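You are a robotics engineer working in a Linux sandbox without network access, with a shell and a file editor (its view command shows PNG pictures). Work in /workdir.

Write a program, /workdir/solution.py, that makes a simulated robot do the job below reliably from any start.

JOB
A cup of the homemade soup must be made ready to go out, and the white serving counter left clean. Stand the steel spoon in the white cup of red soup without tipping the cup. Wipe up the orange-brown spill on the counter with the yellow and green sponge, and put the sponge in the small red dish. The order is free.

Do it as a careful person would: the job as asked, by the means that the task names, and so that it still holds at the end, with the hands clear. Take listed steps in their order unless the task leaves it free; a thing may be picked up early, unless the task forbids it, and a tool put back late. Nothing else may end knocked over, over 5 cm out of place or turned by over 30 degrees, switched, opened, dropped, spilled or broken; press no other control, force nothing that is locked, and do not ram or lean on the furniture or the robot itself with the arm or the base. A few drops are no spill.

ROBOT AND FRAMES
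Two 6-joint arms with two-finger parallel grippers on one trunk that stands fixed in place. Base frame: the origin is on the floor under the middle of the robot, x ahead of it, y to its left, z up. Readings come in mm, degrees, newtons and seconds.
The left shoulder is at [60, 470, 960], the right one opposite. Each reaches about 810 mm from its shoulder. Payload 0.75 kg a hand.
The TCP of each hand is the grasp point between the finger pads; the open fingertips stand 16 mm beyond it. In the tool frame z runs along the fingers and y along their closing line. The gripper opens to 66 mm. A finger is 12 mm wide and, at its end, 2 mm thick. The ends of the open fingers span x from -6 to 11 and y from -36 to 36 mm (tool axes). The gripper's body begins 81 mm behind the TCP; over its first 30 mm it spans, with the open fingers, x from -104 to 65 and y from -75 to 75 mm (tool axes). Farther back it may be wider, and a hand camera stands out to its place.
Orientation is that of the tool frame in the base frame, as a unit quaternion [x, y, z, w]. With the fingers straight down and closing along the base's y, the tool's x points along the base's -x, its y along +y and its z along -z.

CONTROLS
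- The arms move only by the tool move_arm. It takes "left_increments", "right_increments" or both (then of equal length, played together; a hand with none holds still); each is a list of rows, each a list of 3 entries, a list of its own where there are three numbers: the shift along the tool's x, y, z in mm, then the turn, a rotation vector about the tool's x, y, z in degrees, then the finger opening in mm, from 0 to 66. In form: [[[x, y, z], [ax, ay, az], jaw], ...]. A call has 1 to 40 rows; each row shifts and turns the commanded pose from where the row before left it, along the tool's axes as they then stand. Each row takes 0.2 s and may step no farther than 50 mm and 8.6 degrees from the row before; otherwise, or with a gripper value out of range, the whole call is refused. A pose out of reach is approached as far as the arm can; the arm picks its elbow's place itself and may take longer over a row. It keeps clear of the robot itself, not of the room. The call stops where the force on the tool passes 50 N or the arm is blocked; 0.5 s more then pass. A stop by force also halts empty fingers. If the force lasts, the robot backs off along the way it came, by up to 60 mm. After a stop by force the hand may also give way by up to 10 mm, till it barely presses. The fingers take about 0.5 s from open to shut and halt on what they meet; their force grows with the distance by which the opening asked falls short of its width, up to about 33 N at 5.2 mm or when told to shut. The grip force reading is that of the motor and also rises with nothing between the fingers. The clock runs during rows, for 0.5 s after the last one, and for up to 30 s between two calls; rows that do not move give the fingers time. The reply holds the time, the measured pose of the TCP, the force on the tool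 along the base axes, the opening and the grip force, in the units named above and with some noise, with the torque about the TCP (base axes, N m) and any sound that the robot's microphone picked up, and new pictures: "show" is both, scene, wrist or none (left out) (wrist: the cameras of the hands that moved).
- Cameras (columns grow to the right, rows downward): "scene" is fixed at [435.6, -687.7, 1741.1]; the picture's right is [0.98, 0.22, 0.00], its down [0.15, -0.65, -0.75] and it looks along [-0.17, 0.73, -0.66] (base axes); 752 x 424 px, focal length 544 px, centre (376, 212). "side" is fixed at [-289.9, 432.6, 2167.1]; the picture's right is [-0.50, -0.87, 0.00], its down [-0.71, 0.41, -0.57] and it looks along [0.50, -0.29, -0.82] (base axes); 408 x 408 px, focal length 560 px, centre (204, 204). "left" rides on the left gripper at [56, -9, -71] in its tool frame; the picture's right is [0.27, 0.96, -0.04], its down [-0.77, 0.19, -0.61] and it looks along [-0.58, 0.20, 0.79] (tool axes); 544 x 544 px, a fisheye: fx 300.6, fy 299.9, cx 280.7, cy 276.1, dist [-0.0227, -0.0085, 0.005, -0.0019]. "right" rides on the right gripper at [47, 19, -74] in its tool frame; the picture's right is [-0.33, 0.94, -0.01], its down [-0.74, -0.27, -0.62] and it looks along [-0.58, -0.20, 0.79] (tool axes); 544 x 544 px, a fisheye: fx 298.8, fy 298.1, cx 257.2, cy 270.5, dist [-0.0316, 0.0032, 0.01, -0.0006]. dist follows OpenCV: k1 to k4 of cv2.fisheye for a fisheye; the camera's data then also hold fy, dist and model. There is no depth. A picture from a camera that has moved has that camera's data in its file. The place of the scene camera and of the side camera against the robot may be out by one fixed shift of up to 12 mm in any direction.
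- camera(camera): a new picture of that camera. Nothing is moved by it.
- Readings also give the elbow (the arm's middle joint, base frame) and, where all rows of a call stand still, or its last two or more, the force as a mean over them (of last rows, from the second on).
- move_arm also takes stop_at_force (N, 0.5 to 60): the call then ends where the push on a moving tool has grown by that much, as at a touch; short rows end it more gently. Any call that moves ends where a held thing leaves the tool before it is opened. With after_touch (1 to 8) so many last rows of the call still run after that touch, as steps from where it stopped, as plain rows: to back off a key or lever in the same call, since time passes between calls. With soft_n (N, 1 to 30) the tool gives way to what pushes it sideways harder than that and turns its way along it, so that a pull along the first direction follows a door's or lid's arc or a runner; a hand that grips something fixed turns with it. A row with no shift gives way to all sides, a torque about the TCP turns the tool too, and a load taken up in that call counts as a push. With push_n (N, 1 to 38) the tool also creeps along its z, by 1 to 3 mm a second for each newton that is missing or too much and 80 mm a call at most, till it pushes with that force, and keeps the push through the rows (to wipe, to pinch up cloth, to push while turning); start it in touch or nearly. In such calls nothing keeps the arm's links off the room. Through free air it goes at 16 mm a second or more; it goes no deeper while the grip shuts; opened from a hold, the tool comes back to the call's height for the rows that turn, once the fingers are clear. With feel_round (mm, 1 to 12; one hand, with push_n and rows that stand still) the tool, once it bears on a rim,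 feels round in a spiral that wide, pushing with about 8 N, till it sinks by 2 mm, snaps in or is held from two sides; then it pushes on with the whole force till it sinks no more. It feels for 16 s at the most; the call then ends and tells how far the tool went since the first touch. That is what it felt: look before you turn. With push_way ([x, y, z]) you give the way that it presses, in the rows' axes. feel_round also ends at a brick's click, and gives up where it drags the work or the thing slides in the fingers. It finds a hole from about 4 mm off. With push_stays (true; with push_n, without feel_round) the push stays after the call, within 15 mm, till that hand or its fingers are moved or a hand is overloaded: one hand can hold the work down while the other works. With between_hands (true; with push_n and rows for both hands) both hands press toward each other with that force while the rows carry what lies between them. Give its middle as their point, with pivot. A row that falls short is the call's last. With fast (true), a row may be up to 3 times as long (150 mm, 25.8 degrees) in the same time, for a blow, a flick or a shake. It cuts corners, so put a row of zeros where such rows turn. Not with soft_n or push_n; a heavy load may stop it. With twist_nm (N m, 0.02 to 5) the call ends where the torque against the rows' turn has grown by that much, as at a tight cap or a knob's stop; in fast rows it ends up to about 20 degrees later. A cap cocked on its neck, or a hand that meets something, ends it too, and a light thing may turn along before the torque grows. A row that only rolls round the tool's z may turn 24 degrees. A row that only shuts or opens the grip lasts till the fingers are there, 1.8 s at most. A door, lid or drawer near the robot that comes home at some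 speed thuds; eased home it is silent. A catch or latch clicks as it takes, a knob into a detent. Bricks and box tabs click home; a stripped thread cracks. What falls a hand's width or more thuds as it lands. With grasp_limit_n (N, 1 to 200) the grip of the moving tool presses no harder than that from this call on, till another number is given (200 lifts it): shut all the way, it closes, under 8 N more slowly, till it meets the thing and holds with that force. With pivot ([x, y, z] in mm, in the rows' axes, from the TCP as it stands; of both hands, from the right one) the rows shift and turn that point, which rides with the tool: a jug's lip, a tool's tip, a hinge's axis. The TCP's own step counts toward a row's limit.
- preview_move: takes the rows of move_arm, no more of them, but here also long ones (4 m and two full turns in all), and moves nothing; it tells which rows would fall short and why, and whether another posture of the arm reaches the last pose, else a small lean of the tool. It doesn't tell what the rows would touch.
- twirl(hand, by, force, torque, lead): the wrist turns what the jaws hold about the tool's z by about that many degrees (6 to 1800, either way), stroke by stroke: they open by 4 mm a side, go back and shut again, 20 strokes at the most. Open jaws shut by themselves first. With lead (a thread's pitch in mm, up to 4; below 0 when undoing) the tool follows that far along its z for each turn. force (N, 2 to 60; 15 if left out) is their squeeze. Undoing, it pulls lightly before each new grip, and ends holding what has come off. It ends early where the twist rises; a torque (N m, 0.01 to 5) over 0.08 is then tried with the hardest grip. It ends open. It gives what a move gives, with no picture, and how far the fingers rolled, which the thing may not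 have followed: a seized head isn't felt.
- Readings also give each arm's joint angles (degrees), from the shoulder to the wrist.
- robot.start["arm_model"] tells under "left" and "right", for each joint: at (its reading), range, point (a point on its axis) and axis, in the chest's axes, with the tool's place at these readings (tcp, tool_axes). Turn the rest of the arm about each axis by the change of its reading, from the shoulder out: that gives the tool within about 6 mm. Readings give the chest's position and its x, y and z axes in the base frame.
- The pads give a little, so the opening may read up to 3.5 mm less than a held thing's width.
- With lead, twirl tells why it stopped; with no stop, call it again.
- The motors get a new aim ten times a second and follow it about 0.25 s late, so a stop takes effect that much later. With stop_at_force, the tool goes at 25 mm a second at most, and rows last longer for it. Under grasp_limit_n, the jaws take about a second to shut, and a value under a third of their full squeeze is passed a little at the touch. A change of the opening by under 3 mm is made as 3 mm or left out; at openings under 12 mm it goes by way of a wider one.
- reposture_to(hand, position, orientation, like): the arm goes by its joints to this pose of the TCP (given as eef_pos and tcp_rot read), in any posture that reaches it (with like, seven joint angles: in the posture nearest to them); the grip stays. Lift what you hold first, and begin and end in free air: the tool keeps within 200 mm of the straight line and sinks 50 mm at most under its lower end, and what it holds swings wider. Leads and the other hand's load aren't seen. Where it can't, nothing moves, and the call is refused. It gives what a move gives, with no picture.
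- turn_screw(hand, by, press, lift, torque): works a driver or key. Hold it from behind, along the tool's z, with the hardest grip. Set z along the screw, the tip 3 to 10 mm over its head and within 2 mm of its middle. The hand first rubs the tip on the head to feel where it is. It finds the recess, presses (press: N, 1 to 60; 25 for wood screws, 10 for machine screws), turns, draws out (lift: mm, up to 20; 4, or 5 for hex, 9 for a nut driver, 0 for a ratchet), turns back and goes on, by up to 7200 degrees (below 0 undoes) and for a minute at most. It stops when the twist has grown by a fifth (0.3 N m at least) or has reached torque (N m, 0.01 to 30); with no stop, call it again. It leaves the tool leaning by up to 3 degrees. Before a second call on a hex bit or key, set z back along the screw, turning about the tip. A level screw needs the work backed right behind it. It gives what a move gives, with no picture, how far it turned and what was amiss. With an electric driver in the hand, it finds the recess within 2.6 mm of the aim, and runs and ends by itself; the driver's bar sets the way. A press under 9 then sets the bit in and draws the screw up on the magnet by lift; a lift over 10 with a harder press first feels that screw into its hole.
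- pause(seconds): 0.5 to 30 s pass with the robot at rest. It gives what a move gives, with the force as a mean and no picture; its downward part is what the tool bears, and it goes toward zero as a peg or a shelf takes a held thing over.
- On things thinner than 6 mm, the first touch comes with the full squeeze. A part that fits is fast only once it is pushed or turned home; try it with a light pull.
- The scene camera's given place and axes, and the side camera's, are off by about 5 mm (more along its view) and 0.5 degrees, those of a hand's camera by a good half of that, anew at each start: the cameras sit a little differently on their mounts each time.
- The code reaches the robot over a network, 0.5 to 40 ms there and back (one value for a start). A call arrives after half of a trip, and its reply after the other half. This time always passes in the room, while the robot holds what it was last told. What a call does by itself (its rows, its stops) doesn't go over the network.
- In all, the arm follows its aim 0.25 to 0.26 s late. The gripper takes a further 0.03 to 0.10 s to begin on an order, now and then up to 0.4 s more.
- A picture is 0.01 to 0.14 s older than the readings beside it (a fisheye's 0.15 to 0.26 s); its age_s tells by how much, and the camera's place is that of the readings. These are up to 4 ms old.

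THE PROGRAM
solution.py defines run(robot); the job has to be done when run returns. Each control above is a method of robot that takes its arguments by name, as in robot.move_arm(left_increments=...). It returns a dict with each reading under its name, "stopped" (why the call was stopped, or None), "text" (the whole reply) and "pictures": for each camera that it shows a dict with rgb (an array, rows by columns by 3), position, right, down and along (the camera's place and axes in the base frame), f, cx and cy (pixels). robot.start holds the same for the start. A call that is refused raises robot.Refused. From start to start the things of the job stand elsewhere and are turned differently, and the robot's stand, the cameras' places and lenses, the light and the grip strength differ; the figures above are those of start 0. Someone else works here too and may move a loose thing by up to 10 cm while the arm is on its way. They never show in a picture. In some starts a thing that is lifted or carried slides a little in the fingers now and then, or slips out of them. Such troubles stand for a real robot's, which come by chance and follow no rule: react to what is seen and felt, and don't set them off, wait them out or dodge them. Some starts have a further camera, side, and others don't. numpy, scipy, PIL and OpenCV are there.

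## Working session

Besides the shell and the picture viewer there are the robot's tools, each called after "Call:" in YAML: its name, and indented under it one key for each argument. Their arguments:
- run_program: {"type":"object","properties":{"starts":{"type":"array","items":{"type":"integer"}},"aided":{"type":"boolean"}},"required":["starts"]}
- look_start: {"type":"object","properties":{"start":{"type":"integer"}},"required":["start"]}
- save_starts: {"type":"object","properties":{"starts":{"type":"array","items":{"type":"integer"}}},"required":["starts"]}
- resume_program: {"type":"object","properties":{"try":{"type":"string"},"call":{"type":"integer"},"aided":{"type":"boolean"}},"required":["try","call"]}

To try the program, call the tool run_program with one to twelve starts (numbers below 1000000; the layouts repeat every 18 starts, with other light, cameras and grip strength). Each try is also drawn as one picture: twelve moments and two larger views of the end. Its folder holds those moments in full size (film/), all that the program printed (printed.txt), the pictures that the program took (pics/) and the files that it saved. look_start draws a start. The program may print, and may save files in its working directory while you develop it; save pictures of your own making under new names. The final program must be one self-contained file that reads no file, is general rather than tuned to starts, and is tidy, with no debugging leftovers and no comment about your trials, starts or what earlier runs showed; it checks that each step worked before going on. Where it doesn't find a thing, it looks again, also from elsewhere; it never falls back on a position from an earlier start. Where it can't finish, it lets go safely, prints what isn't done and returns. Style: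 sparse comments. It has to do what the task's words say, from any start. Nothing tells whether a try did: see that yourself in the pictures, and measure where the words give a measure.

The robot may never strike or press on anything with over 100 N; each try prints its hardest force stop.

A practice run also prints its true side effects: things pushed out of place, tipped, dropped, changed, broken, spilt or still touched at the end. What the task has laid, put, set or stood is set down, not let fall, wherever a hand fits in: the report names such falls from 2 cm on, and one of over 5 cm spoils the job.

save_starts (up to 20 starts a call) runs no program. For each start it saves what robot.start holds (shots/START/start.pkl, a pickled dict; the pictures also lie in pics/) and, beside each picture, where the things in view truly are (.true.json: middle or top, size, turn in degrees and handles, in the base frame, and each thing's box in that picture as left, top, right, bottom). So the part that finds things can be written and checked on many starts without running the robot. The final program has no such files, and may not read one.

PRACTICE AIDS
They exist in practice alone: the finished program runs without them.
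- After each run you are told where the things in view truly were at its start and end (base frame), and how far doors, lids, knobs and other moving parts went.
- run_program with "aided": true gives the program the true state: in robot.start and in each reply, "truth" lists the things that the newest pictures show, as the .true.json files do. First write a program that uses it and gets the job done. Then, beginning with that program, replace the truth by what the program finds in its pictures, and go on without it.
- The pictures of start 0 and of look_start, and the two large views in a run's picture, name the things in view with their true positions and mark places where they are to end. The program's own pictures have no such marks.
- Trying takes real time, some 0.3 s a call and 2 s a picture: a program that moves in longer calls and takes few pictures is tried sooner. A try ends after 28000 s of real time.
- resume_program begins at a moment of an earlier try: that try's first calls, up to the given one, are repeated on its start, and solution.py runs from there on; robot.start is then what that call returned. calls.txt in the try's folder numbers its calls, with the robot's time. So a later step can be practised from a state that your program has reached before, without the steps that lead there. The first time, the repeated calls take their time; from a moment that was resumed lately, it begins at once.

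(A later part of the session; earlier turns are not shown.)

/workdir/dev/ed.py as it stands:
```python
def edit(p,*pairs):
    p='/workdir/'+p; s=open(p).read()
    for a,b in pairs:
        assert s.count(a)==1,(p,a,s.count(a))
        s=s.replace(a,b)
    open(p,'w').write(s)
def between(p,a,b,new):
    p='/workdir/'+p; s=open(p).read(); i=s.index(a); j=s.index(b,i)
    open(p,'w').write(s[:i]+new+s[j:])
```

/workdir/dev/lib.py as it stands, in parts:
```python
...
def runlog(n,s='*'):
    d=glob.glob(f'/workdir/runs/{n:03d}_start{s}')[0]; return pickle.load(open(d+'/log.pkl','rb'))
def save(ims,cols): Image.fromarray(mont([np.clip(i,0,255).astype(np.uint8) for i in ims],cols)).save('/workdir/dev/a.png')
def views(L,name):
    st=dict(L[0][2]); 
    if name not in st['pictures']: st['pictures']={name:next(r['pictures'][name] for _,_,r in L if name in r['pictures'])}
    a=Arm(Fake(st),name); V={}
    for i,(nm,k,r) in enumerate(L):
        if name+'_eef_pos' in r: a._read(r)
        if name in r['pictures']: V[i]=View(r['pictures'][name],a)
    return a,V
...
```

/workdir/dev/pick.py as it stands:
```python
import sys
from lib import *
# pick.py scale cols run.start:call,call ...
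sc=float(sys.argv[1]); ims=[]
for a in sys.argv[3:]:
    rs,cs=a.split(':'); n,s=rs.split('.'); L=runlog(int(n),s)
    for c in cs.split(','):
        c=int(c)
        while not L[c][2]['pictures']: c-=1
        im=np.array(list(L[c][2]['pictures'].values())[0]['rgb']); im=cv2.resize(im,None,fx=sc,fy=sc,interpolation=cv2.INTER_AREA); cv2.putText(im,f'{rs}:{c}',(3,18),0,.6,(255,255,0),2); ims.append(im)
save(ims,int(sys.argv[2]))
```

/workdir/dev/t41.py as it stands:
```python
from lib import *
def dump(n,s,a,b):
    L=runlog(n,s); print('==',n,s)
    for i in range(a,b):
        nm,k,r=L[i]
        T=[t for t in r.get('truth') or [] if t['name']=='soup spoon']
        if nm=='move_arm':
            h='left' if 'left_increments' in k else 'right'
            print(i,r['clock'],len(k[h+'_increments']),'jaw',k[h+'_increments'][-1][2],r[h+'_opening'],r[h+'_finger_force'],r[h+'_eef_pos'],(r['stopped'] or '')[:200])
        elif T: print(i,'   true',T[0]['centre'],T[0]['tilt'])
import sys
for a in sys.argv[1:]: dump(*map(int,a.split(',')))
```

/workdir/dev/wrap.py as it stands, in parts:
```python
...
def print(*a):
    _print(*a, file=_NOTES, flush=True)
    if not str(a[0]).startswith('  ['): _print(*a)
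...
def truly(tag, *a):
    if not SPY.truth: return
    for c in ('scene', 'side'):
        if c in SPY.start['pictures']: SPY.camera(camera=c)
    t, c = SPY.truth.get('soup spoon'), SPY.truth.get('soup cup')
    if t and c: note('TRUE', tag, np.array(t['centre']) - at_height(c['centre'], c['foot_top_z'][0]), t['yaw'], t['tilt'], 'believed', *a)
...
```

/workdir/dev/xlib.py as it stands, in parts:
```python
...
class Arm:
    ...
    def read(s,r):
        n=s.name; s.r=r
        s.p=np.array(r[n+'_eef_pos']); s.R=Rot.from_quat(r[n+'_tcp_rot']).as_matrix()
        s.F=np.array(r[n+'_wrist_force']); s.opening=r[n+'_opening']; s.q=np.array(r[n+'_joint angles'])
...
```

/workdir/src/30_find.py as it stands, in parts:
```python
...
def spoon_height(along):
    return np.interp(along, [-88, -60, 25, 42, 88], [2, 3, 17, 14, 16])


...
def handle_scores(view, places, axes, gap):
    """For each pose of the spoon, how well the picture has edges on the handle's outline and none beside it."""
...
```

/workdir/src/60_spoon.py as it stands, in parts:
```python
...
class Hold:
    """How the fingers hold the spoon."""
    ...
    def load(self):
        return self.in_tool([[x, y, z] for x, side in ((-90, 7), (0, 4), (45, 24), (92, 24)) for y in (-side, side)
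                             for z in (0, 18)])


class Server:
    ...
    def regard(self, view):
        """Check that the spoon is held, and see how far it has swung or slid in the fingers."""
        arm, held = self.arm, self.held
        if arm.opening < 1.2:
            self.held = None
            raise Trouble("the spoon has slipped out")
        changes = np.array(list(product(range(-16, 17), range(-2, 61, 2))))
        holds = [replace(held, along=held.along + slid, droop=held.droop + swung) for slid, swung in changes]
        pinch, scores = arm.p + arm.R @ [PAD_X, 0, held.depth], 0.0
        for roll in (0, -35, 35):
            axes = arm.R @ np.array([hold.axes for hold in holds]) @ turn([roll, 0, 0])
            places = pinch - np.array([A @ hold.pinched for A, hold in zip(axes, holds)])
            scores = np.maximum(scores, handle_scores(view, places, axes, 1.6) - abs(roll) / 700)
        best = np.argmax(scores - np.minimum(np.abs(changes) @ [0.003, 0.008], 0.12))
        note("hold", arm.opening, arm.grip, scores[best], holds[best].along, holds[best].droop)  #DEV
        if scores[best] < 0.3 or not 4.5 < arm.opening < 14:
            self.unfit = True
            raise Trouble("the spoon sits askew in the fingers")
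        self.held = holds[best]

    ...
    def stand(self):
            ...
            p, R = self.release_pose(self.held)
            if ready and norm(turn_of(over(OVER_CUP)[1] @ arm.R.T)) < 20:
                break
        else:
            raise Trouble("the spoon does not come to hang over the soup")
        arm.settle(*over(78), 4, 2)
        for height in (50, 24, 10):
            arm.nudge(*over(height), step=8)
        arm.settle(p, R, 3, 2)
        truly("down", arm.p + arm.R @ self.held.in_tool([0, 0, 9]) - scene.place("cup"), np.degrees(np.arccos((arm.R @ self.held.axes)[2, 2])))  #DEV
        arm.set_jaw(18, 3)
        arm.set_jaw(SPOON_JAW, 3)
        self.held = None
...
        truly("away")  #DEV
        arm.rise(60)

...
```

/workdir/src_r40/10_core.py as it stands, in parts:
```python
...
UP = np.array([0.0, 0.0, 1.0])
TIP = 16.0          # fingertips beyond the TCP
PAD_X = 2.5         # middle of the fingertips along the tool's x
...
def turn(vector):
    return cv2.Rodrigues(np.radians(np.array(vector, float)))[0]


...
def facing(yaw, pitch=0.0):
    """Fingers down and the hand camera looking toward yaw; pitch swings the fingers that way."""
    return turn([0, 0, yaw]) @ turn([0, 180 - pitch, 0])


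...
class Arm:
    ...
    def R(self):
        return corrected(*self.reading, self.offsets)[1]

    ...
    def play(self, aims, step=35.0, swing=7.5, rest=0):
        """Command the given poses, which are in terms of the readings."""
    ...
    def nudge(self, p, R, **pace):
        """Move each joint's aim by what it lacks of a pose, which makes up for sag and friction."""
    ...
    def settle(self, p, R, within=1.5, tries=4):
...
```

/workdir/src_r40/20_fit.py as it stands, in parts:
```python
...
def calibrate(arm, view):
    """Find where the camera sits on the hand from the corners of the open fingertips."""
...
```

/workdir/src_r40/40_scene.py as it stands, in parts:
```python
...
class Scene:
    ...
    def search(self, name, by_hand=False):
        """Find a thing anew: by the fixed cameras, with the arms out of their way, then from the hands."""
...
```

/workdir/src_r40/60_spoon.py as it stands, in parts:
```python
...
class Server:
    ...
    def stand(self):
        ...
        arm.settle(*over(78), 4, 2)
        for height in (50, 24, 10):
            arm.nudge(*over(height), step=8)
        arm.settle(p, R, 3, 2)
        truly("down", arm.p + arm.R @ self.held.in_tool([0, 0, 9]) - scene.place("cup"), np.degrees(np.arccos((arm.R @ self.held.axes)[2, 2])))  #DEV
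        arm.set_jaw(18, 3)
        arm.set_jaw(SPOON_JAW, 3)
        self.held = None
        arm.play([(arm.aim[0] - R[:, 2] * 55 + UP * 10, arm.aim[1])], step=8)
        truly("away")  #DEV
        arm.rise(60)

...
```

```bash
cd /workdir/dev && python3 - <<'E'
from ed import *
edit('src/60_spoon.py',
('''        arm.play([(arm.aim[0] - R[:, 2] * 55 + UP * 10, arm.aim[1])], step=8)
''','''        upward = UP - R[:, 1] * R[2, 1]     # off the rim, with neither finger lifting the handle
        for up, back in (14, 6), (20, 55):
            arm.nudge(p + upward * up - R[:, 2] * back, R, step=8)
'''))
E
cd .. && ./build.sh && sed -n '/style/,$p' runs/042_start84/notes.txt | grep -v " cup " | cut -c1-150; cd dev; python3 t41.py 42,84,135,200 | grep -v true | awk '$6!=$7' | head -70 | cut -c1-110
```

```text
123 style right 6.11 Grasp(along=-20, pitch=0, roll=8)
126 spoon ([456.9 -98.9 978.1] 287.0 0.70)
129 spoon ([454.7 -98.4 978.1] 286.0 0.71)
145 shut [-0.9 -0.3 -2.9] 8.40 978.1
148 hold 8.40 26.3 0.20 -21 0
Trouble: the spoon sits askew in the fingers
151 release 2.11 [27.8 23.7 68.4 26.6 42.0 126.0]
154 release 2.04 [28.0 24.0 67.8 26.3 42.1 126.3]
160 spoon ([452.7 -104.4 978.0] 285.0 0.79)
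163 spoon ([452.7 -102.4 978.0] 285.0 0.66)
163 style right 6.08 Grasp(along=-20, pitch=0, roll=8)
166 spoon ([452.4 -101.5 978.0] 286.0 0.68)
170 spoon ([453.7 -102.2 978.0] 287.0 0.70)
184 shut [-0.4 -0.0 -4.8] 8.40 978.0
187 hold 8.40 26.4 0.30 -21 12
Trouble: the spoon sits askew in the fingers
192 release 2.08 [27.9 23.3 69.0 26.6 41.3 125.8]
195 release 2.02 [28.0 23.5 68.7 26.4 41.3 126.0]
201 spoon ([455.7 -108.2 978.0] 285.0 0.81)
204 spoon ([453.7 -106.2 978.0] 285.0 0.70)
204 style right 6.06 Grasp(along=-20, pitch=0, roll=8)
207 spoon ([455.2 -107.8 978.0] 287.0 0.73)
210 spoon ([454.8 -110.0 978.0] 286.0 0.72)
223 shut [-0.7 -0.4 -2.8] 7.70 978.0
226 hold 7.70 26.1 0.87 -20 4
226 in [-15.0 26.0 0.0] [68.9 37.2 0.0]
228 release 3.04 [28.6 24.1 65.5 20.1 45.8 131.9]
233 hold 7.70 26.0 0.89 -20 4
233 below 1419 0
233 release 2.52 [28.6 24.1 65.5 20.1 45.8 131.9]
241 TRUE down [10.0 50.0 94.0] -110.0 49 believed [12.5 49.5 91.8] 54.5
246 TRUE away [15.0 40.0 67.0] -112.0 43 believed
250 neck 28.9 10.6
The job is done.
135 167.3 2 jaw 34.0 33.9 0.1 [448.7, -90.6, 1007.7] 
136 168.2 2 jaw 34.0 33.9 0.0 [448.8, -89.9, 1003.7] 
137 169.1 2 jaw 34.0 33.9 0.0 [447.5, -90.2, 1000.6] 
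138 170.0 2 jaw 34.0 33.9 0.1 [447.3, -90.4, 998.7] 
139 170.9 2 jaw 34.0 33.9 0.1 [447.8, -89.7, 997.2] 
140 171.9 2 jaw 34.0 33.9 0.1 [447.6, -89.9, 993.0] 
141 172.8 2 jaw 34.0 33.9 0.0 [447.2, -90.5, 991.2] 
142 173.7 2 jaw 34.0 33.9 0.1 [447.2, -90.6, 991.3] 
143 174.6 2 jaw 34.0 33.9 0.2 [447.3, -90.6, 991.3] 
144 175.3 1 jaw 34.0 33.9 0.1 [447.2, -90.6, 991.3] 
145 177.2 5 jaw 0.0 8.4 26.1 [447.4, -90.8, 991.5] 
146 178.2 2 jaw 0.0 8.4 26.3 [446.7, -91.1, 1030.7] 
147 178.9 1 jaw 0.0 8.4 26.3 [446.7, -91.3, 1031.6] 
149 180.8 6 jaw 0.0 8.4 25.8 [446.8, -91.5, 992.0] 
150 182.3 4 jaw 34.0 33.6 0.1 [446.7, -92.4, 991.3] 
151 184.0 6 jaw 34.0 33.6 0.2 [445.6, -93.2, 1080.5] 
152 186.9 11 jaw 66.0 65.5 0.1 [584.8, -126.6, 1142.3] 
153 187.6 1 jaw 66.0 65.5 0.0 [584.8, -126.5, 1142.3] 
155 188.7 2 jaw 66.0 65.5 0.1 [587.3, -125.4, 1103.0] 
156 189.4 1 jaw 66.0 65.5 0.0 [587.1, -125.5, 1103.1] 
158 192.1 10 jaw 66.0 65.5 0.0 [412.0, -122.8, 1150.5] 
159 192.8 1 jaw 66.0 65.5 0.0 [411.9, -122.7, 1150.5] 
161 194.4 4 jaw 66.0 65.5 0.1 [428.2, -108.2, 1107.3] 
162 195.1 1 jaw 66.0 65.5 0.1 [428.3, -108.1, 1107.2] 
164 196.9 4 jaw 34.0 33.6 0.0 [439.8, -58.3, 1037.9] 
165 197.6 1 jaw 34.0 33.6 0.1 [439.9, -58.2, 1037.7] 
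167 199.6 5 jaw 34.0 33.6 0.0 [435.9, -58.7, 1012.9] 
168 200.7 3 jaw 34.0 33.6 0.1 [436.6, -57.5, 1022.6] 
169 201.4 1 jaw 34.0 33.6 0.0 [436.6, -57.5, 1022.6] 
171 203.7 6 jaw 34.0 33.6 0.0 [446.9, -95.3, 1010.9] 
172 204.8 3 jaw 34.0 33.6 0.0 [448.7, -92.6, 1019.7] 
173 205.9 3 jaw 34.0 33.6 0.0 [447.1, -94.5, 1013.6] 
174 206.8 2 jaw 34.0 33.6 0.1 [447.1, -94.6, 1010.0] 
175 207.7 2 jaw 34.0 33.6 0.0 [447.7, -94.1, 1007.7] 
176 208.6 2 jaw 34.0 33.6 0.1 [448.0, -93.7, 1004.7] 
177 209.5 2 jaw 34.0 33.6 0.0 [448.0, -93.6, 1001.6] 
178 210.4 2 jaw 34.0 33.6 0.0 [448.1, -93.2, 997.3] 
179 211.3 2 jaw 34.0 33.6 0.0 [448.1, -93.1, 993.4] 
180 212.2 2 jaw 34.0 33.6 0.5 [448.2, -93.0, 991.0] 
181 213.2 2 jaw 34.0 33.6 0.1 [448.2, -93.2, 991.0] 
182 214.1 2 jaw 34.0 33.6 0.0 [448.1, -93.2, 991.0] 
183 214.8 1 jaw 34.0 33.2 0.0 [448.0, -93.3, 991.0] 
184 216.5 5 jaw 0.0 8.4 25.7 [447.5, -93.1, 989.9] 
185 217.4 2 jaw 0.0 8.4 25.7 [446.6, -93.7, 1013.7] 
186 218.1 1 jaw 0.0 8.4 26.4 [446.5, -93.8, 1014.0] 
188 219.6 4 jaw 0.0 8.4 26.0 [446.1, -94.3, 990.0] 
189 220.7 3 jaw 0.0 8.4 25.6 [448.5, -92.1, 994.2] 
190 221.8 3 jaw 0.0 8.4 26.7 [447.2, -92.9, 989.8] 
191 223.3 4 jaw 34.0 33.9 0.0 [448.3, -93.4, 991.2] 
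192 225.3 7 jaw 34.0 34.3 0.1 [445.8, -94.3, 1093.0] 
193 228.0 10 jaw 66.0 66.1 0.0 [585.9, -126.3, 1143.8] 
194 228.7 1 jaw 66.0 66.1 0.0 [585.9, -126.3, 1143.8] 
196 229.8 2 jaw 66.0 66.1 0.1 [586.2, -126.7, 1103.6] 
197 230.5 1 jaw 66.0 66.1 0.1 [586.2, -126.8, 1103.9] 
199 233.0 9 jaw 66.0 66.1 0.0 [411.0, -124.3, 1165.1] 
```

```bash
cd /workdir/dev && python3 pick.py 0.9 3 42.84:148,187,226; grep -h "TRUE down\|TRUE away" ../runs/042*/notes.txt | cut -c1-90 | paste - -
```

```text
184 TRUE down [41.0 7.0 78.0] -166.0 51 believed [38.3 10.0 75.3] 51.5	189 TRUE away [40.0 10.0 64.0] -166.0 43 believed
167 TRUE down [43.0 10.0 82.0] -164.0 53 believed [39.5 10.3 78.4] 51.4	172 TRUE away [41.0 9.0 65.0] -165.0 43 believed
171 TRUE down [52.0 5.0 83.0] 180.0 54 believed [43.3 -0.2 80.5] 54.0	176 TRUE away [43.0 2.0 67.0] -178.0 43 believed
172 TRUE down [42.0 1.0 78.0] 180.0 51 believed [38.6 1.0 74.2] 51.2	177 TRUE away [40.0 -1.0 63.0] 179.0 43 believed
163 TRUE down [39.0 -22.0 80.0] 150.0 53 believed [38.8 -23.1 79.6] 51.3	168 TRUE away [37.0 -22.0 67.0] 148.0 43 believed
170 TRUE down [43.0 -9.0 73.0] 163.0 55 believed [38.4 -10.7 72.7] 53.6	175 TRUE away [39.0 -10.0 64.0] 164.0 43 believed
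179 TRUE down [10.0 41.0 78.0] -106.0 52 believed [10.4 38.8 75.3] 51.0	184 TRUE away [11.0 39.0 64.0] -105.0 43 believed
173 TRUE down [0.0 -40.0 82.0] 87.0 85 believed [0.2 -43.1 80.7] 84.1	178 TRUE away [9.0 -42.0 67.0] 100.0 43 believed
190 TRUE down [40.0 -16.0 76.0] 176.0 49 believed [38.9 -11.1 74.6] 61.3	195 TRUE away [40.0 -10.0 64.0] 172.0 43 believed
170 TRUE down [35.0 -20.0 86.0] 154.0 48 believed [36.6 -21.4 80.5] 53.9	175 TRUE away [36.0 -22.0 65.0] 152.0 43 believed
241 TRUE down [10.0 50.0 94.0] -110.0 49 believed [12.5 49.5 91.8] 54.5	246 TRUE away [15.0 40.0 67.0] -112.0 43 believed
176 TRUE down [30.0 -29.0 79.0] 134.0 61 believed [29.8 -29.9 79.0] 61.0	181 TRUE away [33.0 -27.0 67.0] 142.0 43 believed
```

View /workdir/dev/a.png

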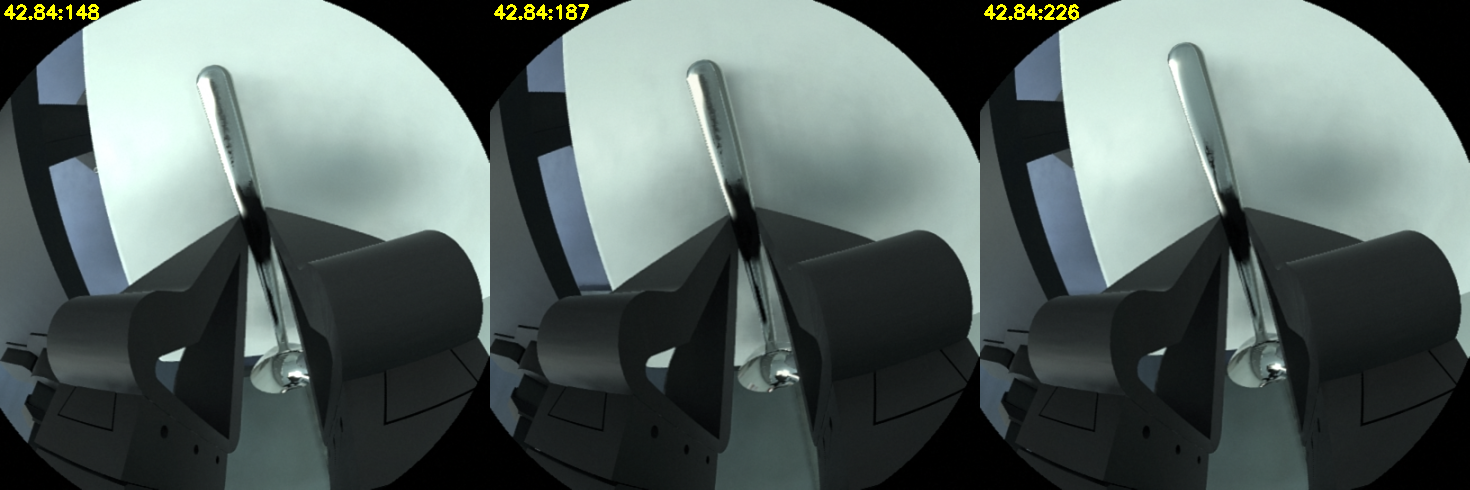

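```bash
cd /workdir/dev && python3 t41.py 42,84,233,243 | grep -v true; cat > t54.py <<'E'
from lib import *
import re,time
def scores(view,arm,held,turns):
    changes = np.array(list(product(range(-16, 17), range(-2, 61, 2))))
    holds = [replace(held, along=held.along + slid, droop=held.droop + swung) for slid, swung in changes]
    p,R=view.reading[:2]
    pinch, sc = p + R @ [PAD_X, 0, held.depth], 0.0
    for roll,skew in turns:
        axes = R @ np.array([hold.axes for hold in holds]) @ turn([0,0,skew]) @ turn([roll, 0, 0])
        places = pinch - np.array([A @ hold.pinched for A, hold in zip(axes, holds)])
        sc = np.maximum(sc, handle_scores(view, places, axes, 1.6) - abs(roll) / 700-abs(skew)/30)
    best = np.argmax(sc - np.minimum(np.abs(changes) @ [0.003, 0.008], 0.12))
    return round(float(sc[best]),2),int(holds[best].along),int(holds[best].droop)
for d in sorted(glob.glob('/workdir/runs/03[789]_*')+glob.glob('/workdir/runs/04[02]_*')):
    if not os.path.exists(d+'/log.pkl'): continue
    N=open(d+'/notes.txt').read().split('\n'); todo=[]; g=None
    for l in N:
        m=re.search(r'style (\w+) .* Grasp\(along=(-?\d+), pitch=(-?\d+), roll=(-?\d+)',l)
        if m: g=m[1],*map(int,m.groups()[1:])
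        if re.match(r'\d+ hold',l) and float(l.split()[4])<0.5: todo.append((int(l.split()[0]),g,l))
    if not todo: continue
    L=pickle.load(open(d+'/log.pkl','rb'))
    for c,g,l in todo:
        arm,V=views(L,g[0])
        for i in V:
            if i<c and V[i].opening>60 and V[i].reading[0][2]>V[c].reading[0][2]-80:
                try: calibrate(arm,V[i])
                except Exception: pass
        R=turn([g[3],0,0])@facing(0,g[2]); depth=np.clip(TIP+(spoon_height(g[1])-np.abs(R[2,:2])@[4.7,(16 if abs(g[3])>10 else 34)/2+1])/R[2,2],5,13)
        h=Hold(g[1],g[2],depth); t=next((t for t in L[c][2]['truth'] if t['name']=='soup spoon'),None)
        res=[scores(V[c],arm,h,T) for T in ([(0,0),(35,0),(-35,0)],list(product((0,35,-35),(0,1.2,-1.2))))]
        tilt=[round(np.degrees(np.arcsin(-(V[c].reading[1]@Hold(r[1],r[2]).axes)[2,0]))) for r in res]
        print(d[15:],l,'|',res,tilt,'true tilt',t and t['tilt'])
E
python3 t54.py
```

```text
== 42 84
234 268.8 4 jaw 0.0 7.7 25.6 [577.5, -131.0, 1155.2] 
235 270.3 5 jaw 0.0 7.7 26.4 [579.6, -133.0, 1129.8] 
236 271.9 5 jaw 0.0 7.7 26.0 [579.6, -133.5, 1102.3] 
237 273.0 3 jaw 0.0 7.7 25.4 [578.4, -131.7, 1090.0] 
238 274.1 3 jaw 0.0 7.7 26.1 [577.0, -131.3, 1075.3] 
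239 275.2 3 jaw 0.0 7.7 26.4 [577.7, -129.1, 1084.2] 
242 276.3 3 jaw 18.0 17.8 0.0 [578.4, -130.4, 1083.7] 
37_start37 353 hold 7.70 32.3 0.42 -18 -2 | [(0.41, -20, 0), (0.82, -20, 4)] [50, 54] true tilt 54
37_start39 152 hold 8.00 30.1 0.40 -21 6 | [(0.35, -18, 0), (0.54, -20, 0)] [45, 45] true tilt 46
37_start39 155 hold 8.00 30.3 0.41 -21 4 | [(0.38, -19, 0), (0.49, -18, -2)] [44, 43] true tilt 46
37_start43 156 hold 7.30 32.6 0.49 -26 16 | [(0.52, -26, 14), (0.69, -20, -10)] [27, 3] true tilt 2
37_start43 161 hold 7.30 32.2 0.48 -26 18 | [(0.55, -20, -10), (0.63, -23, -6)] [34, 37] true tilt 37
38_start45 231 hold 1.60 32.6 0.06 -19 10 | [(0.09, -25, 12), (0.09, -25, 12)] [1, 1] true tilt 93
38_start45 358 hold 1.90 33.1 0.21 -12 70 | [(0.28, -13, 70), (0.28, -13, 70)] [32, 32] true tilt 64
38_start50 208 hold 7.20 33.0 0.43 -17 -2 | [(0.47, -22, 20), (0.53, -19, 0)] [21, 1] true tilt 17
38_start50 275 hold 8.00 33.2 0.02 -17 -6 | [(0.0, -20, -10), (0.0, -20, -10)] [47, 47] true tilt 169
38_start55 238 hold 1.80 32.8 0.06 -23 -20 | [(0.07, -24, -20), (0.07, -24, -20)] [-1, -1] true tilt 81
39_start57 175 hold 7.40 29.8 0.49 -17 6 | [(0.48, -19, 6), (0.48, -19, 6)] [58, 58] true tilt 59
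39_start58 142 hold 7.50 32.3 0.37 -19 0 | [(0.37, -19, 0), (0.37, -19, 0)] [-3, -3] true tilt 4
39_start61 158 hold 7.20 22.2 0.47 -18 -14 | [(0.48, -17, -10), (0.51, -21, -10)] [54, 54] true tilt 52
40_start64 198 hold 7.10 21.5 0.49 -22 4 | [(0.47, -21, 0), (0.47, -21, 0)] [48, 48] true tilt 60
40_start65 272 hold 7.50 27.9 0.47 -22 14 | [(0.47, -22, 12), (0.65, -21, 6)] [14, 8] true tilt 5
40_start67 194 hold 7.60 32.6 0.41 -18 -10 | [(0.5, -17, -12), (0.93, -20, -8)] [-4, 0] true tilt 1
40_start70 248 hold 7.80 28.2 0.37 -17 -2 | [(0.42, -17, -2), (0.64, -20, 2)] [0, 4] true tilt 1
40_start76 256 hold 6.60 28.0 0.47 -14 10 | [(0.47, -14, 10), (0.52, -14, 12)] [58, 60] true tilt 56
40_start80 264 hold 7.80 32.9 0.42 -20 -10 | [(0.43, -20, -10), (0.43, -20, -10)] [-5, -5] true tilt 15
40_start80 322 hold 7.80 32.9 0.37 -19 -10 | [(0.47, -18, -12), (0.6, -23, -2)] [-5, 5] true tilt 16
42_start69 157 hold 7.00 32.5 0.48 -15 -22 | [(0.53, -16, -20), (0.9, -18, -18)] [0, 2] true tilt 2
42_start73 149 hold 7.80 29.4 0.35 -20 -2 | [(0.32, -20, -2), (0.44, -20, 0)] [-4, -2] true tilt 4
42_start73 156 hold 7.80 29.5 0.48 -23 4 | [(0.47, -22, 2), (0.47, -22, 2)] [52, 52] true tilt 54
42_start73 159 hold 7.20 30.0 0.47 -21 4 | [(0.46, -21, 2), (0.46, -21, 2)] [51, 51] true tilt 56
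42_start73 164 hold 7.20 29.4 0.41 -23 4 | [(0.43, -23, 4), (0.43, -23, 4)] [47, 47] true tilt 53
42_start78 154 hold 6.40 32.3 0.43 -15 4 | [(0.67, -13, 2), (0.67, -13, 2)] [49, 49] true tilt 56
42_start82 168 hold 5.80 33.5 0.39 -16 0 | [(0.39, -12, 0), (0.39, -12, 0)] [2, 2] true tilt 25
42_start82 174 hold 5.80 33.5 0.33 -15 0 | [(0.37, -18, 2), (0.37, -18, 2)] [54, 54] true tilt 55
42_start82 177 hold 5.80 32.8 0.37 -15 0 | [(0.4, -18, 2), (0.4, -18, 2)] [55, 55] true tilt 55
42_start82 182 hold 5.80 32.6 0.36 -14 6 | [(0.36, -18, 4), (0.37, -16, -2)] [55, 50] true tilt 54
42_start84 148 hold 8.40 26.3 0.20 -21 0 | [(0.81, -29, 6), (0.77, -27, 0)] [4, -2] true tilt 1
42_start84 187 hold 8.40 26.4 0.30 -21 12 | [(0.72, -25, -2), (0.85, -27, 4)] [-5, 1] true tilt 1
```

```bash
cd /workdir/dev && python3 - <<'E'
from ed import *
edit('src/60_spoon.py',
('''        pinch, scores = arm.p + arm.R @ [PAD_X, 0, held.depth], 0.0
        for roll in (0, -35, 35):
            axes = arm.R @ np.array([hold.axes for hold in holds]) @ turn([roll, 0, 0])
            places = pinch - np.array([A @ hold.pinched for A, hold in zip(axes, holds)])
            scores = np.maximum(scores, handle_scores(view, places, axes, 1.6) - abs(roll) / 700)
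''','''        straight, pinched = arm.R @ [hold.axes for hold in holds], np.array([hold.pinched for hold in holds])
        pinch, scores = arm.p + arm.R @ [PAD_X, 0, held.depth], 0.0
        for roll, skew in product((0, -35, 35), (0, -1.2, 1.2)):
            axes = straight @ turn([0, 0, skew]) @ turn([roll, 0, 0])
            places = pinch - np.einsum("nij,nj->ni", axes, pinched)
            scores = np.maximum(scores, handle_scores(view, places, axes, 1.6) - abs(roll) / 700 - abs(skew) / 30)
'''),
("        arm.settle(p, R, 3, 2)\n        truly(\"down\"","        arm.settle(p, R, 4, 3)\n        truly(\"down\""))
E
cd .. && ./build.sh
```

```text
(no output)
```

Call:
run_program:
  starts: [69,86,87,88,89,90,91,92,93,94,95,98]
  aided: true

```text
start 69: the program ran to its end; ended at 253 s after 186 calls; force stops 0; side effects: none; picture: runs/043_start69/film.png
truly, at the start (base frame, mm): soup spoon middle [381.0, 18.0, 932.0], turned -85.0 degrees; sponge middle [510.0, 331.0, 939.0]; sponge dish top [459.0, 528.0, 927.0], turned -69.0 degrees; red sponge dish middle [459.0, 528.0, 930.0], turned -69.0 degrees; far fridge door middle [11.0, -785.0, 1088.0], turned to 0.0 degrees (shut 0.0, open 110.0)
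truly, at the end (base frame, mm): soup spoon middle [557.0, 22.0, 987.0], turned -164.0 degrees; soup cup top [517.0, 13.0, 929.0], turned -86.0 degrees; sponge middle [458.0, 528.0, 943.0]; sponge dish top [458.0, 532.0, 927.0], turned -69.0 degrees; red sponge dish middle [458.0, 532.0, 930.0], turned -69.0 degrees; mug middle [462.0, 836.0, 980.0], turned -26.0 degrees; far fridge door middle [11.0, -785.0, 1088.0], turned to 0.0 degrees (shut 0.0, open 110.0)
truly, parts that move: far fridge door turns from 0 (shut) to 110 (open) degrees: 0 at the start, 0 to 0 on the way, 0 at the end
The job is done.

start 86: the program ran to its end; ended at 243 s after 190 calls; force stops 0; side effects: none; picture: runs/043_start86/film.png
truly, at the start (base frame, mm): soup spoon middle [388.0, -157.0, 952.0], turned 114.0 degrees; soup cup top [577.0, -154.0, 949.0], turned 145.0 degrees; sponge middle [373.0, 177.0, 959.0]; sponge dish top [496.0, 254.0, 947.0], turned -60.0 degrees; red sponge dish middle [496.0, 254.0, 950.0], turned -60.0 degrees; soup cup middle [577.0, -154.0, 977.0], turned 145.0 degrees
truly, at the end (base frame, mm): soup spoon middle [615.0, -171.0, 1008.0], turned 156.0 degrees; soup cup top [578.0, -154.0, 949.0], turned 145.0 degrees; sponge middle [493.0, 252.0, 963.0]; sponge dish top [496.0, 254.0, 947.0], turned -60.0 degrees; mug middle [500.0, 679.0, 1000.0], turned -31.0 degrees; red sponge dish middle [496.0, 254.0, 950.0], turned -60.0 degrees; cup rack middle [535.0, 757.0, 1006.0], turned -91.0 degrees; mug middle [585.0, 738.0, 1000.0], turned -91.0 degrees; mug middle [502.0, 837.0, 1000.0], turned 29.0 degrees
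The job is done.

start 87: the program ran to its end; ended at 222 s after 179 calls; force stops 0; side effects: none; picture: runs/043_start87/film.png
truly, at the start (base frame, mm): soup spoon middle [381.0, 18.0, 932.0], turned -85.0 degrees; sponge middle [510.0, 331.0, 939.0]; sponge dish top [459.0, 528.0, 927.0], turned -69.0 degrees; red sponge dish middle [459.0, 528.0, 930.0], turned -69.0 degrees; soup cup middle [517.0, 13.0, 957.0], turned -86.0 degrees; far fridge door middle [11.0, -785.0, 1088.0], turned to 0.0 degrees (shut 0.0, open 110.0)
truly, at the end (base frame, mm): soup spoon middle [557.0, 14.0, 988.0], turned 180.0 degrees; soup cup top [517.0, 13.0, 929.0], turned -86.0 degrees; sponge middle [459.0, 528.0, 943.0]; sponge dish top [459.0, 528.0, 927.0], turned -69.0 degrees; red sponge dish middle [459.0, 528.0, 930.0], turned -69.0 degrees; far fridge door middle [11.0, -785.0, 1088.0], turned to 0.0 degrees (shut 0.0, open 110.0); mug middle [462.0, 836.0, 980.0], turned -26.0 degrees
truly, parts that move: far fridge door turns from 0 (shut) to 110 (open) degrees: 0 at the start, 0 to 0 on the way, 0 at the end
The job is done.

start 88: the program ran to its end; ended at 240 s after 180 calls; force stops 0; side effects: none; picture: runs/043_start88/film.png
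truly, at the start (base frame, mm): soup spoon middle [398.0, -213.0, 975.0], turned 162.0 degrees; sponge middle [330.0, 189.0, 982.0]; sponge dish top [352.0, 396.0, 970.0], turned -144.0 degrees; red sponge dish middle [352.0, 396.0, 973.0], turned -144.0 degrees; soup cup middle [577.0, -71.0, 1000.0], turned 35.0 degrees
truly, at the end (base frame, mm): soup spoon middle [571.0, -29.0, 1032.0], turned -84.0 degrees; sponge middle [349.0, 394.0, 986.0]; sponge dish top [352.0, 395.0, 970.0], turned -143.0 degrees; red sponge dish middle [352.0, 395.0, 973.0], turned -143.0 degrees; mug middle [431.0, 732.0, 1024.0], turned -27.0 degrees; cup rack middle [461.0, 815.0, 1030.0], turned -87.0 degrees; mug middle [513.0, 799.0, 1024.0], turned -87.0 degrees
The job is done.

start 89: the program ran to its end; ended at 234 s after 174 calls; force stops 0; side effects: none; picture: runs/043_start89/film.png
truly, at the start (base frame, mm): soup spoon middle [357.0, -101.0, 943.0], turned 105.0 degrees; sponge middle [352.0, 250.0, 950.0]; sponge dish top [373.0, 430.0, 938.0], turned 17.0 degrees; red sponge dish middle [373.0, 430.0, 941.0], turned 17.0 degrees; mug middle [434.0, 742.0, 990.0], turned -27.0 degrees
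truly, at the end (base frame, mm): soup spoon middle [549.0, -48.0, 997.0], turned -119.0 degrees; soup cup top [529.0, -84.0, 940.0], turned 58.0 degrees; sponge middle [374.0, 433.0, 954.0]; red sponge dish middle [373.0, 430.0, 941.0], turned 17.0 degrees; mug middle [434.0, 742.0, 990.0], turned -27.0 degrees; cup rack middle [462.0, 820.0, 996.0], turned -87.0 degrees; mug middle [512.0, 806.0, 990.0], turned -87.0 degrees
The job is done.

start 90: the program ran to its end; ended at 232 s after 181 calls; force stops 0; side effects: none; picture: runs/043_start90/film.png
truly, at the start (base frame, mm): soup spoon middle [335.0, -139.0, 959.0], turned 79.0 degrees; sponge middle [348.0, 212.0, 966.0]; sponge dish top [378.0, 403.0, 954.0], turned -54.0 degrees; red sponge dish middle [378.0, 403.0, 957.0], turned -54.0 degrees; soup cup middle [502.0, -61.0, 984.0], turned 32.0 degrees
truly, at the end (base frame, mm): soup spoon middle [544.0, -70.0, 1016.0], turned 164.0 degrees; sponge middle [373.0, 402.0, 970.0]; sponge dish top [378.0, 403.0, 954.0], turned -54.0 degrees; red sponge dish middle [378.0, 403.0, 957.0], turned -54.0 degrees; mug middle [478.0, 711.0, 1008.0], turned -31.0 degrees; cup rack middle [514.0, 789.0, 1013.0], turned -91.0 degrees
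The job is done.

start 91: the program ran to its end; ended at 238 s after 178 calls; force stops 0; side effects: none; picture: runs/043_start91/film.png
truly, at the start (base frame, mm): soup spoon middle [305.0, -89.0, 988.0], turned -89.0 degrees; soup cup top [438.0, -44.0, 985.0], turned -125.0 degrees; sponge middle [320.0, 225.0, 996.0]; sponge dish top [328.0, 361.0, 983.0], turned 94.0 degrees; red sponge dish middle [328.0, 361.0, 986.0], turned 94.0 degrees; soup cup middle [438.0, -44.0, 1014.0], turned -125.0 degrees
truly, at the end (base frame, mm): soup spoon middle [478.0, -22.0, 1046.0], turned -151.0 degrees; soup cup top [441.0, -43.0, 985.0], turned -125.0 degrees; sponge middle [325.0, 357.0, 1000.0]; sponge dish top [328.0, 361.0, 983.0], turned 94.0 degrees; red sponge dish middle [328.0, 361.0, 986.0], turned 94.0 degrees; mug middle [423.0, 744.0, 1038.0], turned -29.0 degrees; cup rack middle [456.0, 826.0, 1044.0], turned -89.0 degrees
The job is done.

start 92: the program ran to its end; ended at 292 s after 221 calls; force stops 0; side effects: none; picture: runs/043_start92/film.png
truly, at the start (base frame, mm): soup spoon middle [372.0, -99.0, 944.0], turned -84.0 degrees; sponge middle [386.0, 228.0, 951.0]; sponge dish top [504.0, 324.0, 939.0], turned -27.0 degrees; soup cup middle [500.0, -113.0, 968.0], turned -84.0 degrees; red sponge dish middle [504.0, 324.0, 942.0], turned -27.0 degrees
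truly, at the end (base frame, mm): soup spoon middle [541.0, -114.0, 998.0], turned 178.0 degrees; soup cup top [500.0, -113.0, 941.0], turned -84.0 degrees; sponge middle [503.0, 324.0, 955.0]; sponge dish top [504.0, 324.0, 939.0], turned -27.0 degrees; red sponge dish middle [504.0, 324.0, 942.0], turned -27.0 degrees; mug middle [482.0, 721.0, 991.0], turned -29.0 degrees; cup rack middle [513.0, 799.0, 996.0], turned -89.0 degrees; mug middle [563.0, 782.0, 991.0], turned -89.0 degrees
Trouble: the spoon has slipped out
The job is done.

start 93: the program ran to its end; ended at 232 s after 191 calls; force stops 0; side effects: none; picture: runs/043_start93/film.png
truly, at the start (base frame, mm): soup spoon middle [374.0, 129.0, 991.0], turned -90.0 degrees; soup cup top [464.0, 52.0, 987.0], turned -90.0 degrees; sponge middle [358.0, 482.0, 998.0]; sponge dish top [501.0, 578.0, 985.0], turned -81.0 degrees; soup cup middle [464.0, 52.0, 1016.0], turned -90.0 degrees; red sponge dish middle [501.0, 578.0, 988.0], turned -81.0 degrees; far fridge door middle [-51.0, -704.0, 1153.0], turned to 0.0 degrees (shut 0.0, open 110.0)
truly, at the end (base frame, mm): soup spoon middle [507.0, 58.0, 1048.0], turned -172.0 degrees; soup cup top [464.0, 52.0, 987.0], turned -90.0 degrees; sponge middle [497.0, 576.0, 1002.0]; sponge dish top [501.0, 578.0, 985.0], turned -81.0 degrees; red sponge dish middle [501.0, 578.0, 988.0], turned -81.0 degrees; far fridge door middle [-51.0, -704.0, 1153.0], turned to 0.0 degrees (shut 0.0, open 110.0)
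truly, parts that move: far fridge door turns from 0 (shut) to 110 (open) degrees: 0 at the start, 0 to 0 on the way, 0 at the end
Trouble: the spoon is not under the hand
The job is done.

start 94: the program ran to its end; ended at 197 s after 168 calls; force stops 0; side effects: none; picture: runs/043_start94/film.png
truly, at the start (base frame, mm): soup spoon middle [361.0, 464.0, 961.0], turned -56.0 degrees; soup cup top [448.0, 565.0, 958.0], turned -79.0 degrees; sponge middle [197.0, 706.0, 968.0]; sponge dish top [139.0, 837.0, 956.0], turned 116.0 degrees; soup cup middle [448.0, 565.0, 986.0], turned -79.0 degrees; far fridge door middle [642.0, -428.0, 1119.0], turned to 0.0 degrees (shut 0.0, open 110.0); near fridge door middle [229.0, -862.0, 1119.0], turned to 0.0 degrees (shut 0.0, open 110.0)
truly, at the end (base frame, mm): soup spoon middle [459.0, 525.0, 1017.0], turned 107.0 degrees; soup cup top [448.0, 565.0, 958.0], turned -79.0 degrees; sponge middle [140.0, 834.0, 972.0]; sponge dish top [139.0, 835.0, 956.0], turned 116.0 degrees; soup cup middle [448.0, 565.0, 986.0], turned -79.0 degrees; far fridge door middle [642.0, -428.0, 1119.0], turned to 0.0 degrees (shut 0.0, open 110.0); near fridge door middle [229.0, -862.0, 1119.0], turned to 0.0 degrees (shut 0.0, open 110.0)
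truly, parts that move: far fridge door turns from 0 (shut) to 110 (open) degrees: 0 at the start, 0 to 0 on the way, 0 at the end; near fridge door turns from 0 (shut) to 110 (open) degrees: 0 at the start, 0 to 0 on the way, 0 at the end
The job is done.

start 95: the program ran to its end; ended at 223 s after 176 calls; force stops 0; side effects: none; picture: runs/043_start95/film.png
truly, at the start (base frame, mm): soup spoon middle [357.0, 7.0, 936.0], turned -80.0 degrees; soup cup top [450.0, -120.0, 933.0], turned -102.0 degrees; sponge middle [360.0, 316.0, 943.0]; sponge dish top [375.0, 478.0, 931.0], turned 101.0 degrees; red sponge dish middle [375.0, 478.0, 934.0], turned 101.0 degrees; soup cup middle [450.0, -120.0, 961.0], turned -102.0 degrees
truly, at the end (base frame, mm): soup spoon middle [487.0, -140.0, 991.0], turned 153.0 degrees; soup cup top [450.0, -121.0, 933.0], turned -102.0 degrees; sponge middle [372.0, 475.0, 947.0]; sponge dish top [375.0, 479.0, 931.0], turned 101.0 degrees; red sponge dish middle [375.0, 479.0, 934.0], turned 101.0 degrees; mug middle [447.0, 806.0, 983.0], turned -27.0 degrees; soup cup middle [450.0, -121.0, 961.0], turned -102.0 degrees
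The job is done.

start 98: the program ran to its end; ended at 287 s after 189 calls; force stops 0; side effects: none; picture: runs/043_start98/film.png
truly, at the start (base frame, mm): soup spoon middle [255.0, -198.0, 975.0], turned -91.0 degrees; soup cup top [460.0, -6.0, 972.0], turned -99.0 degrees; sponge middle [297.0, 200.0, 982.0]; sponge dish top [330.0, 446.0, 970.0], turned -80.0 degrees; soup cup middle [460.0, -6.0, 1000.0], turned -99.0 degrees; red sponge dish middle [330.0, 446.0, 973.0], turned -80.0 degrees
truly, at the end (base frame, mm): soup spoon middle [498.0, 15.0, 1032.0], turned -150.0 degrees; soup cup top [460.0, -6.0, 972.0], turned -99.0 degrees; sponge middle [329.0, 442.0, 986.0]; sponge dish top [330.0, 446.0, 970.0], turned -80.0 degrees; red sponge dish middle [330.0, 446.0, 973.0], turned -80.0 degrees; mug middle [447.0, 709.0, 1024.0], turned -33.0 degrees; cup rack middle [486.0, 788.0, 1030.0], turned -93.0 degrees; mug middle [536.0, 766.0, 1024.0], turned -93.0 degrees
The job is done.
```

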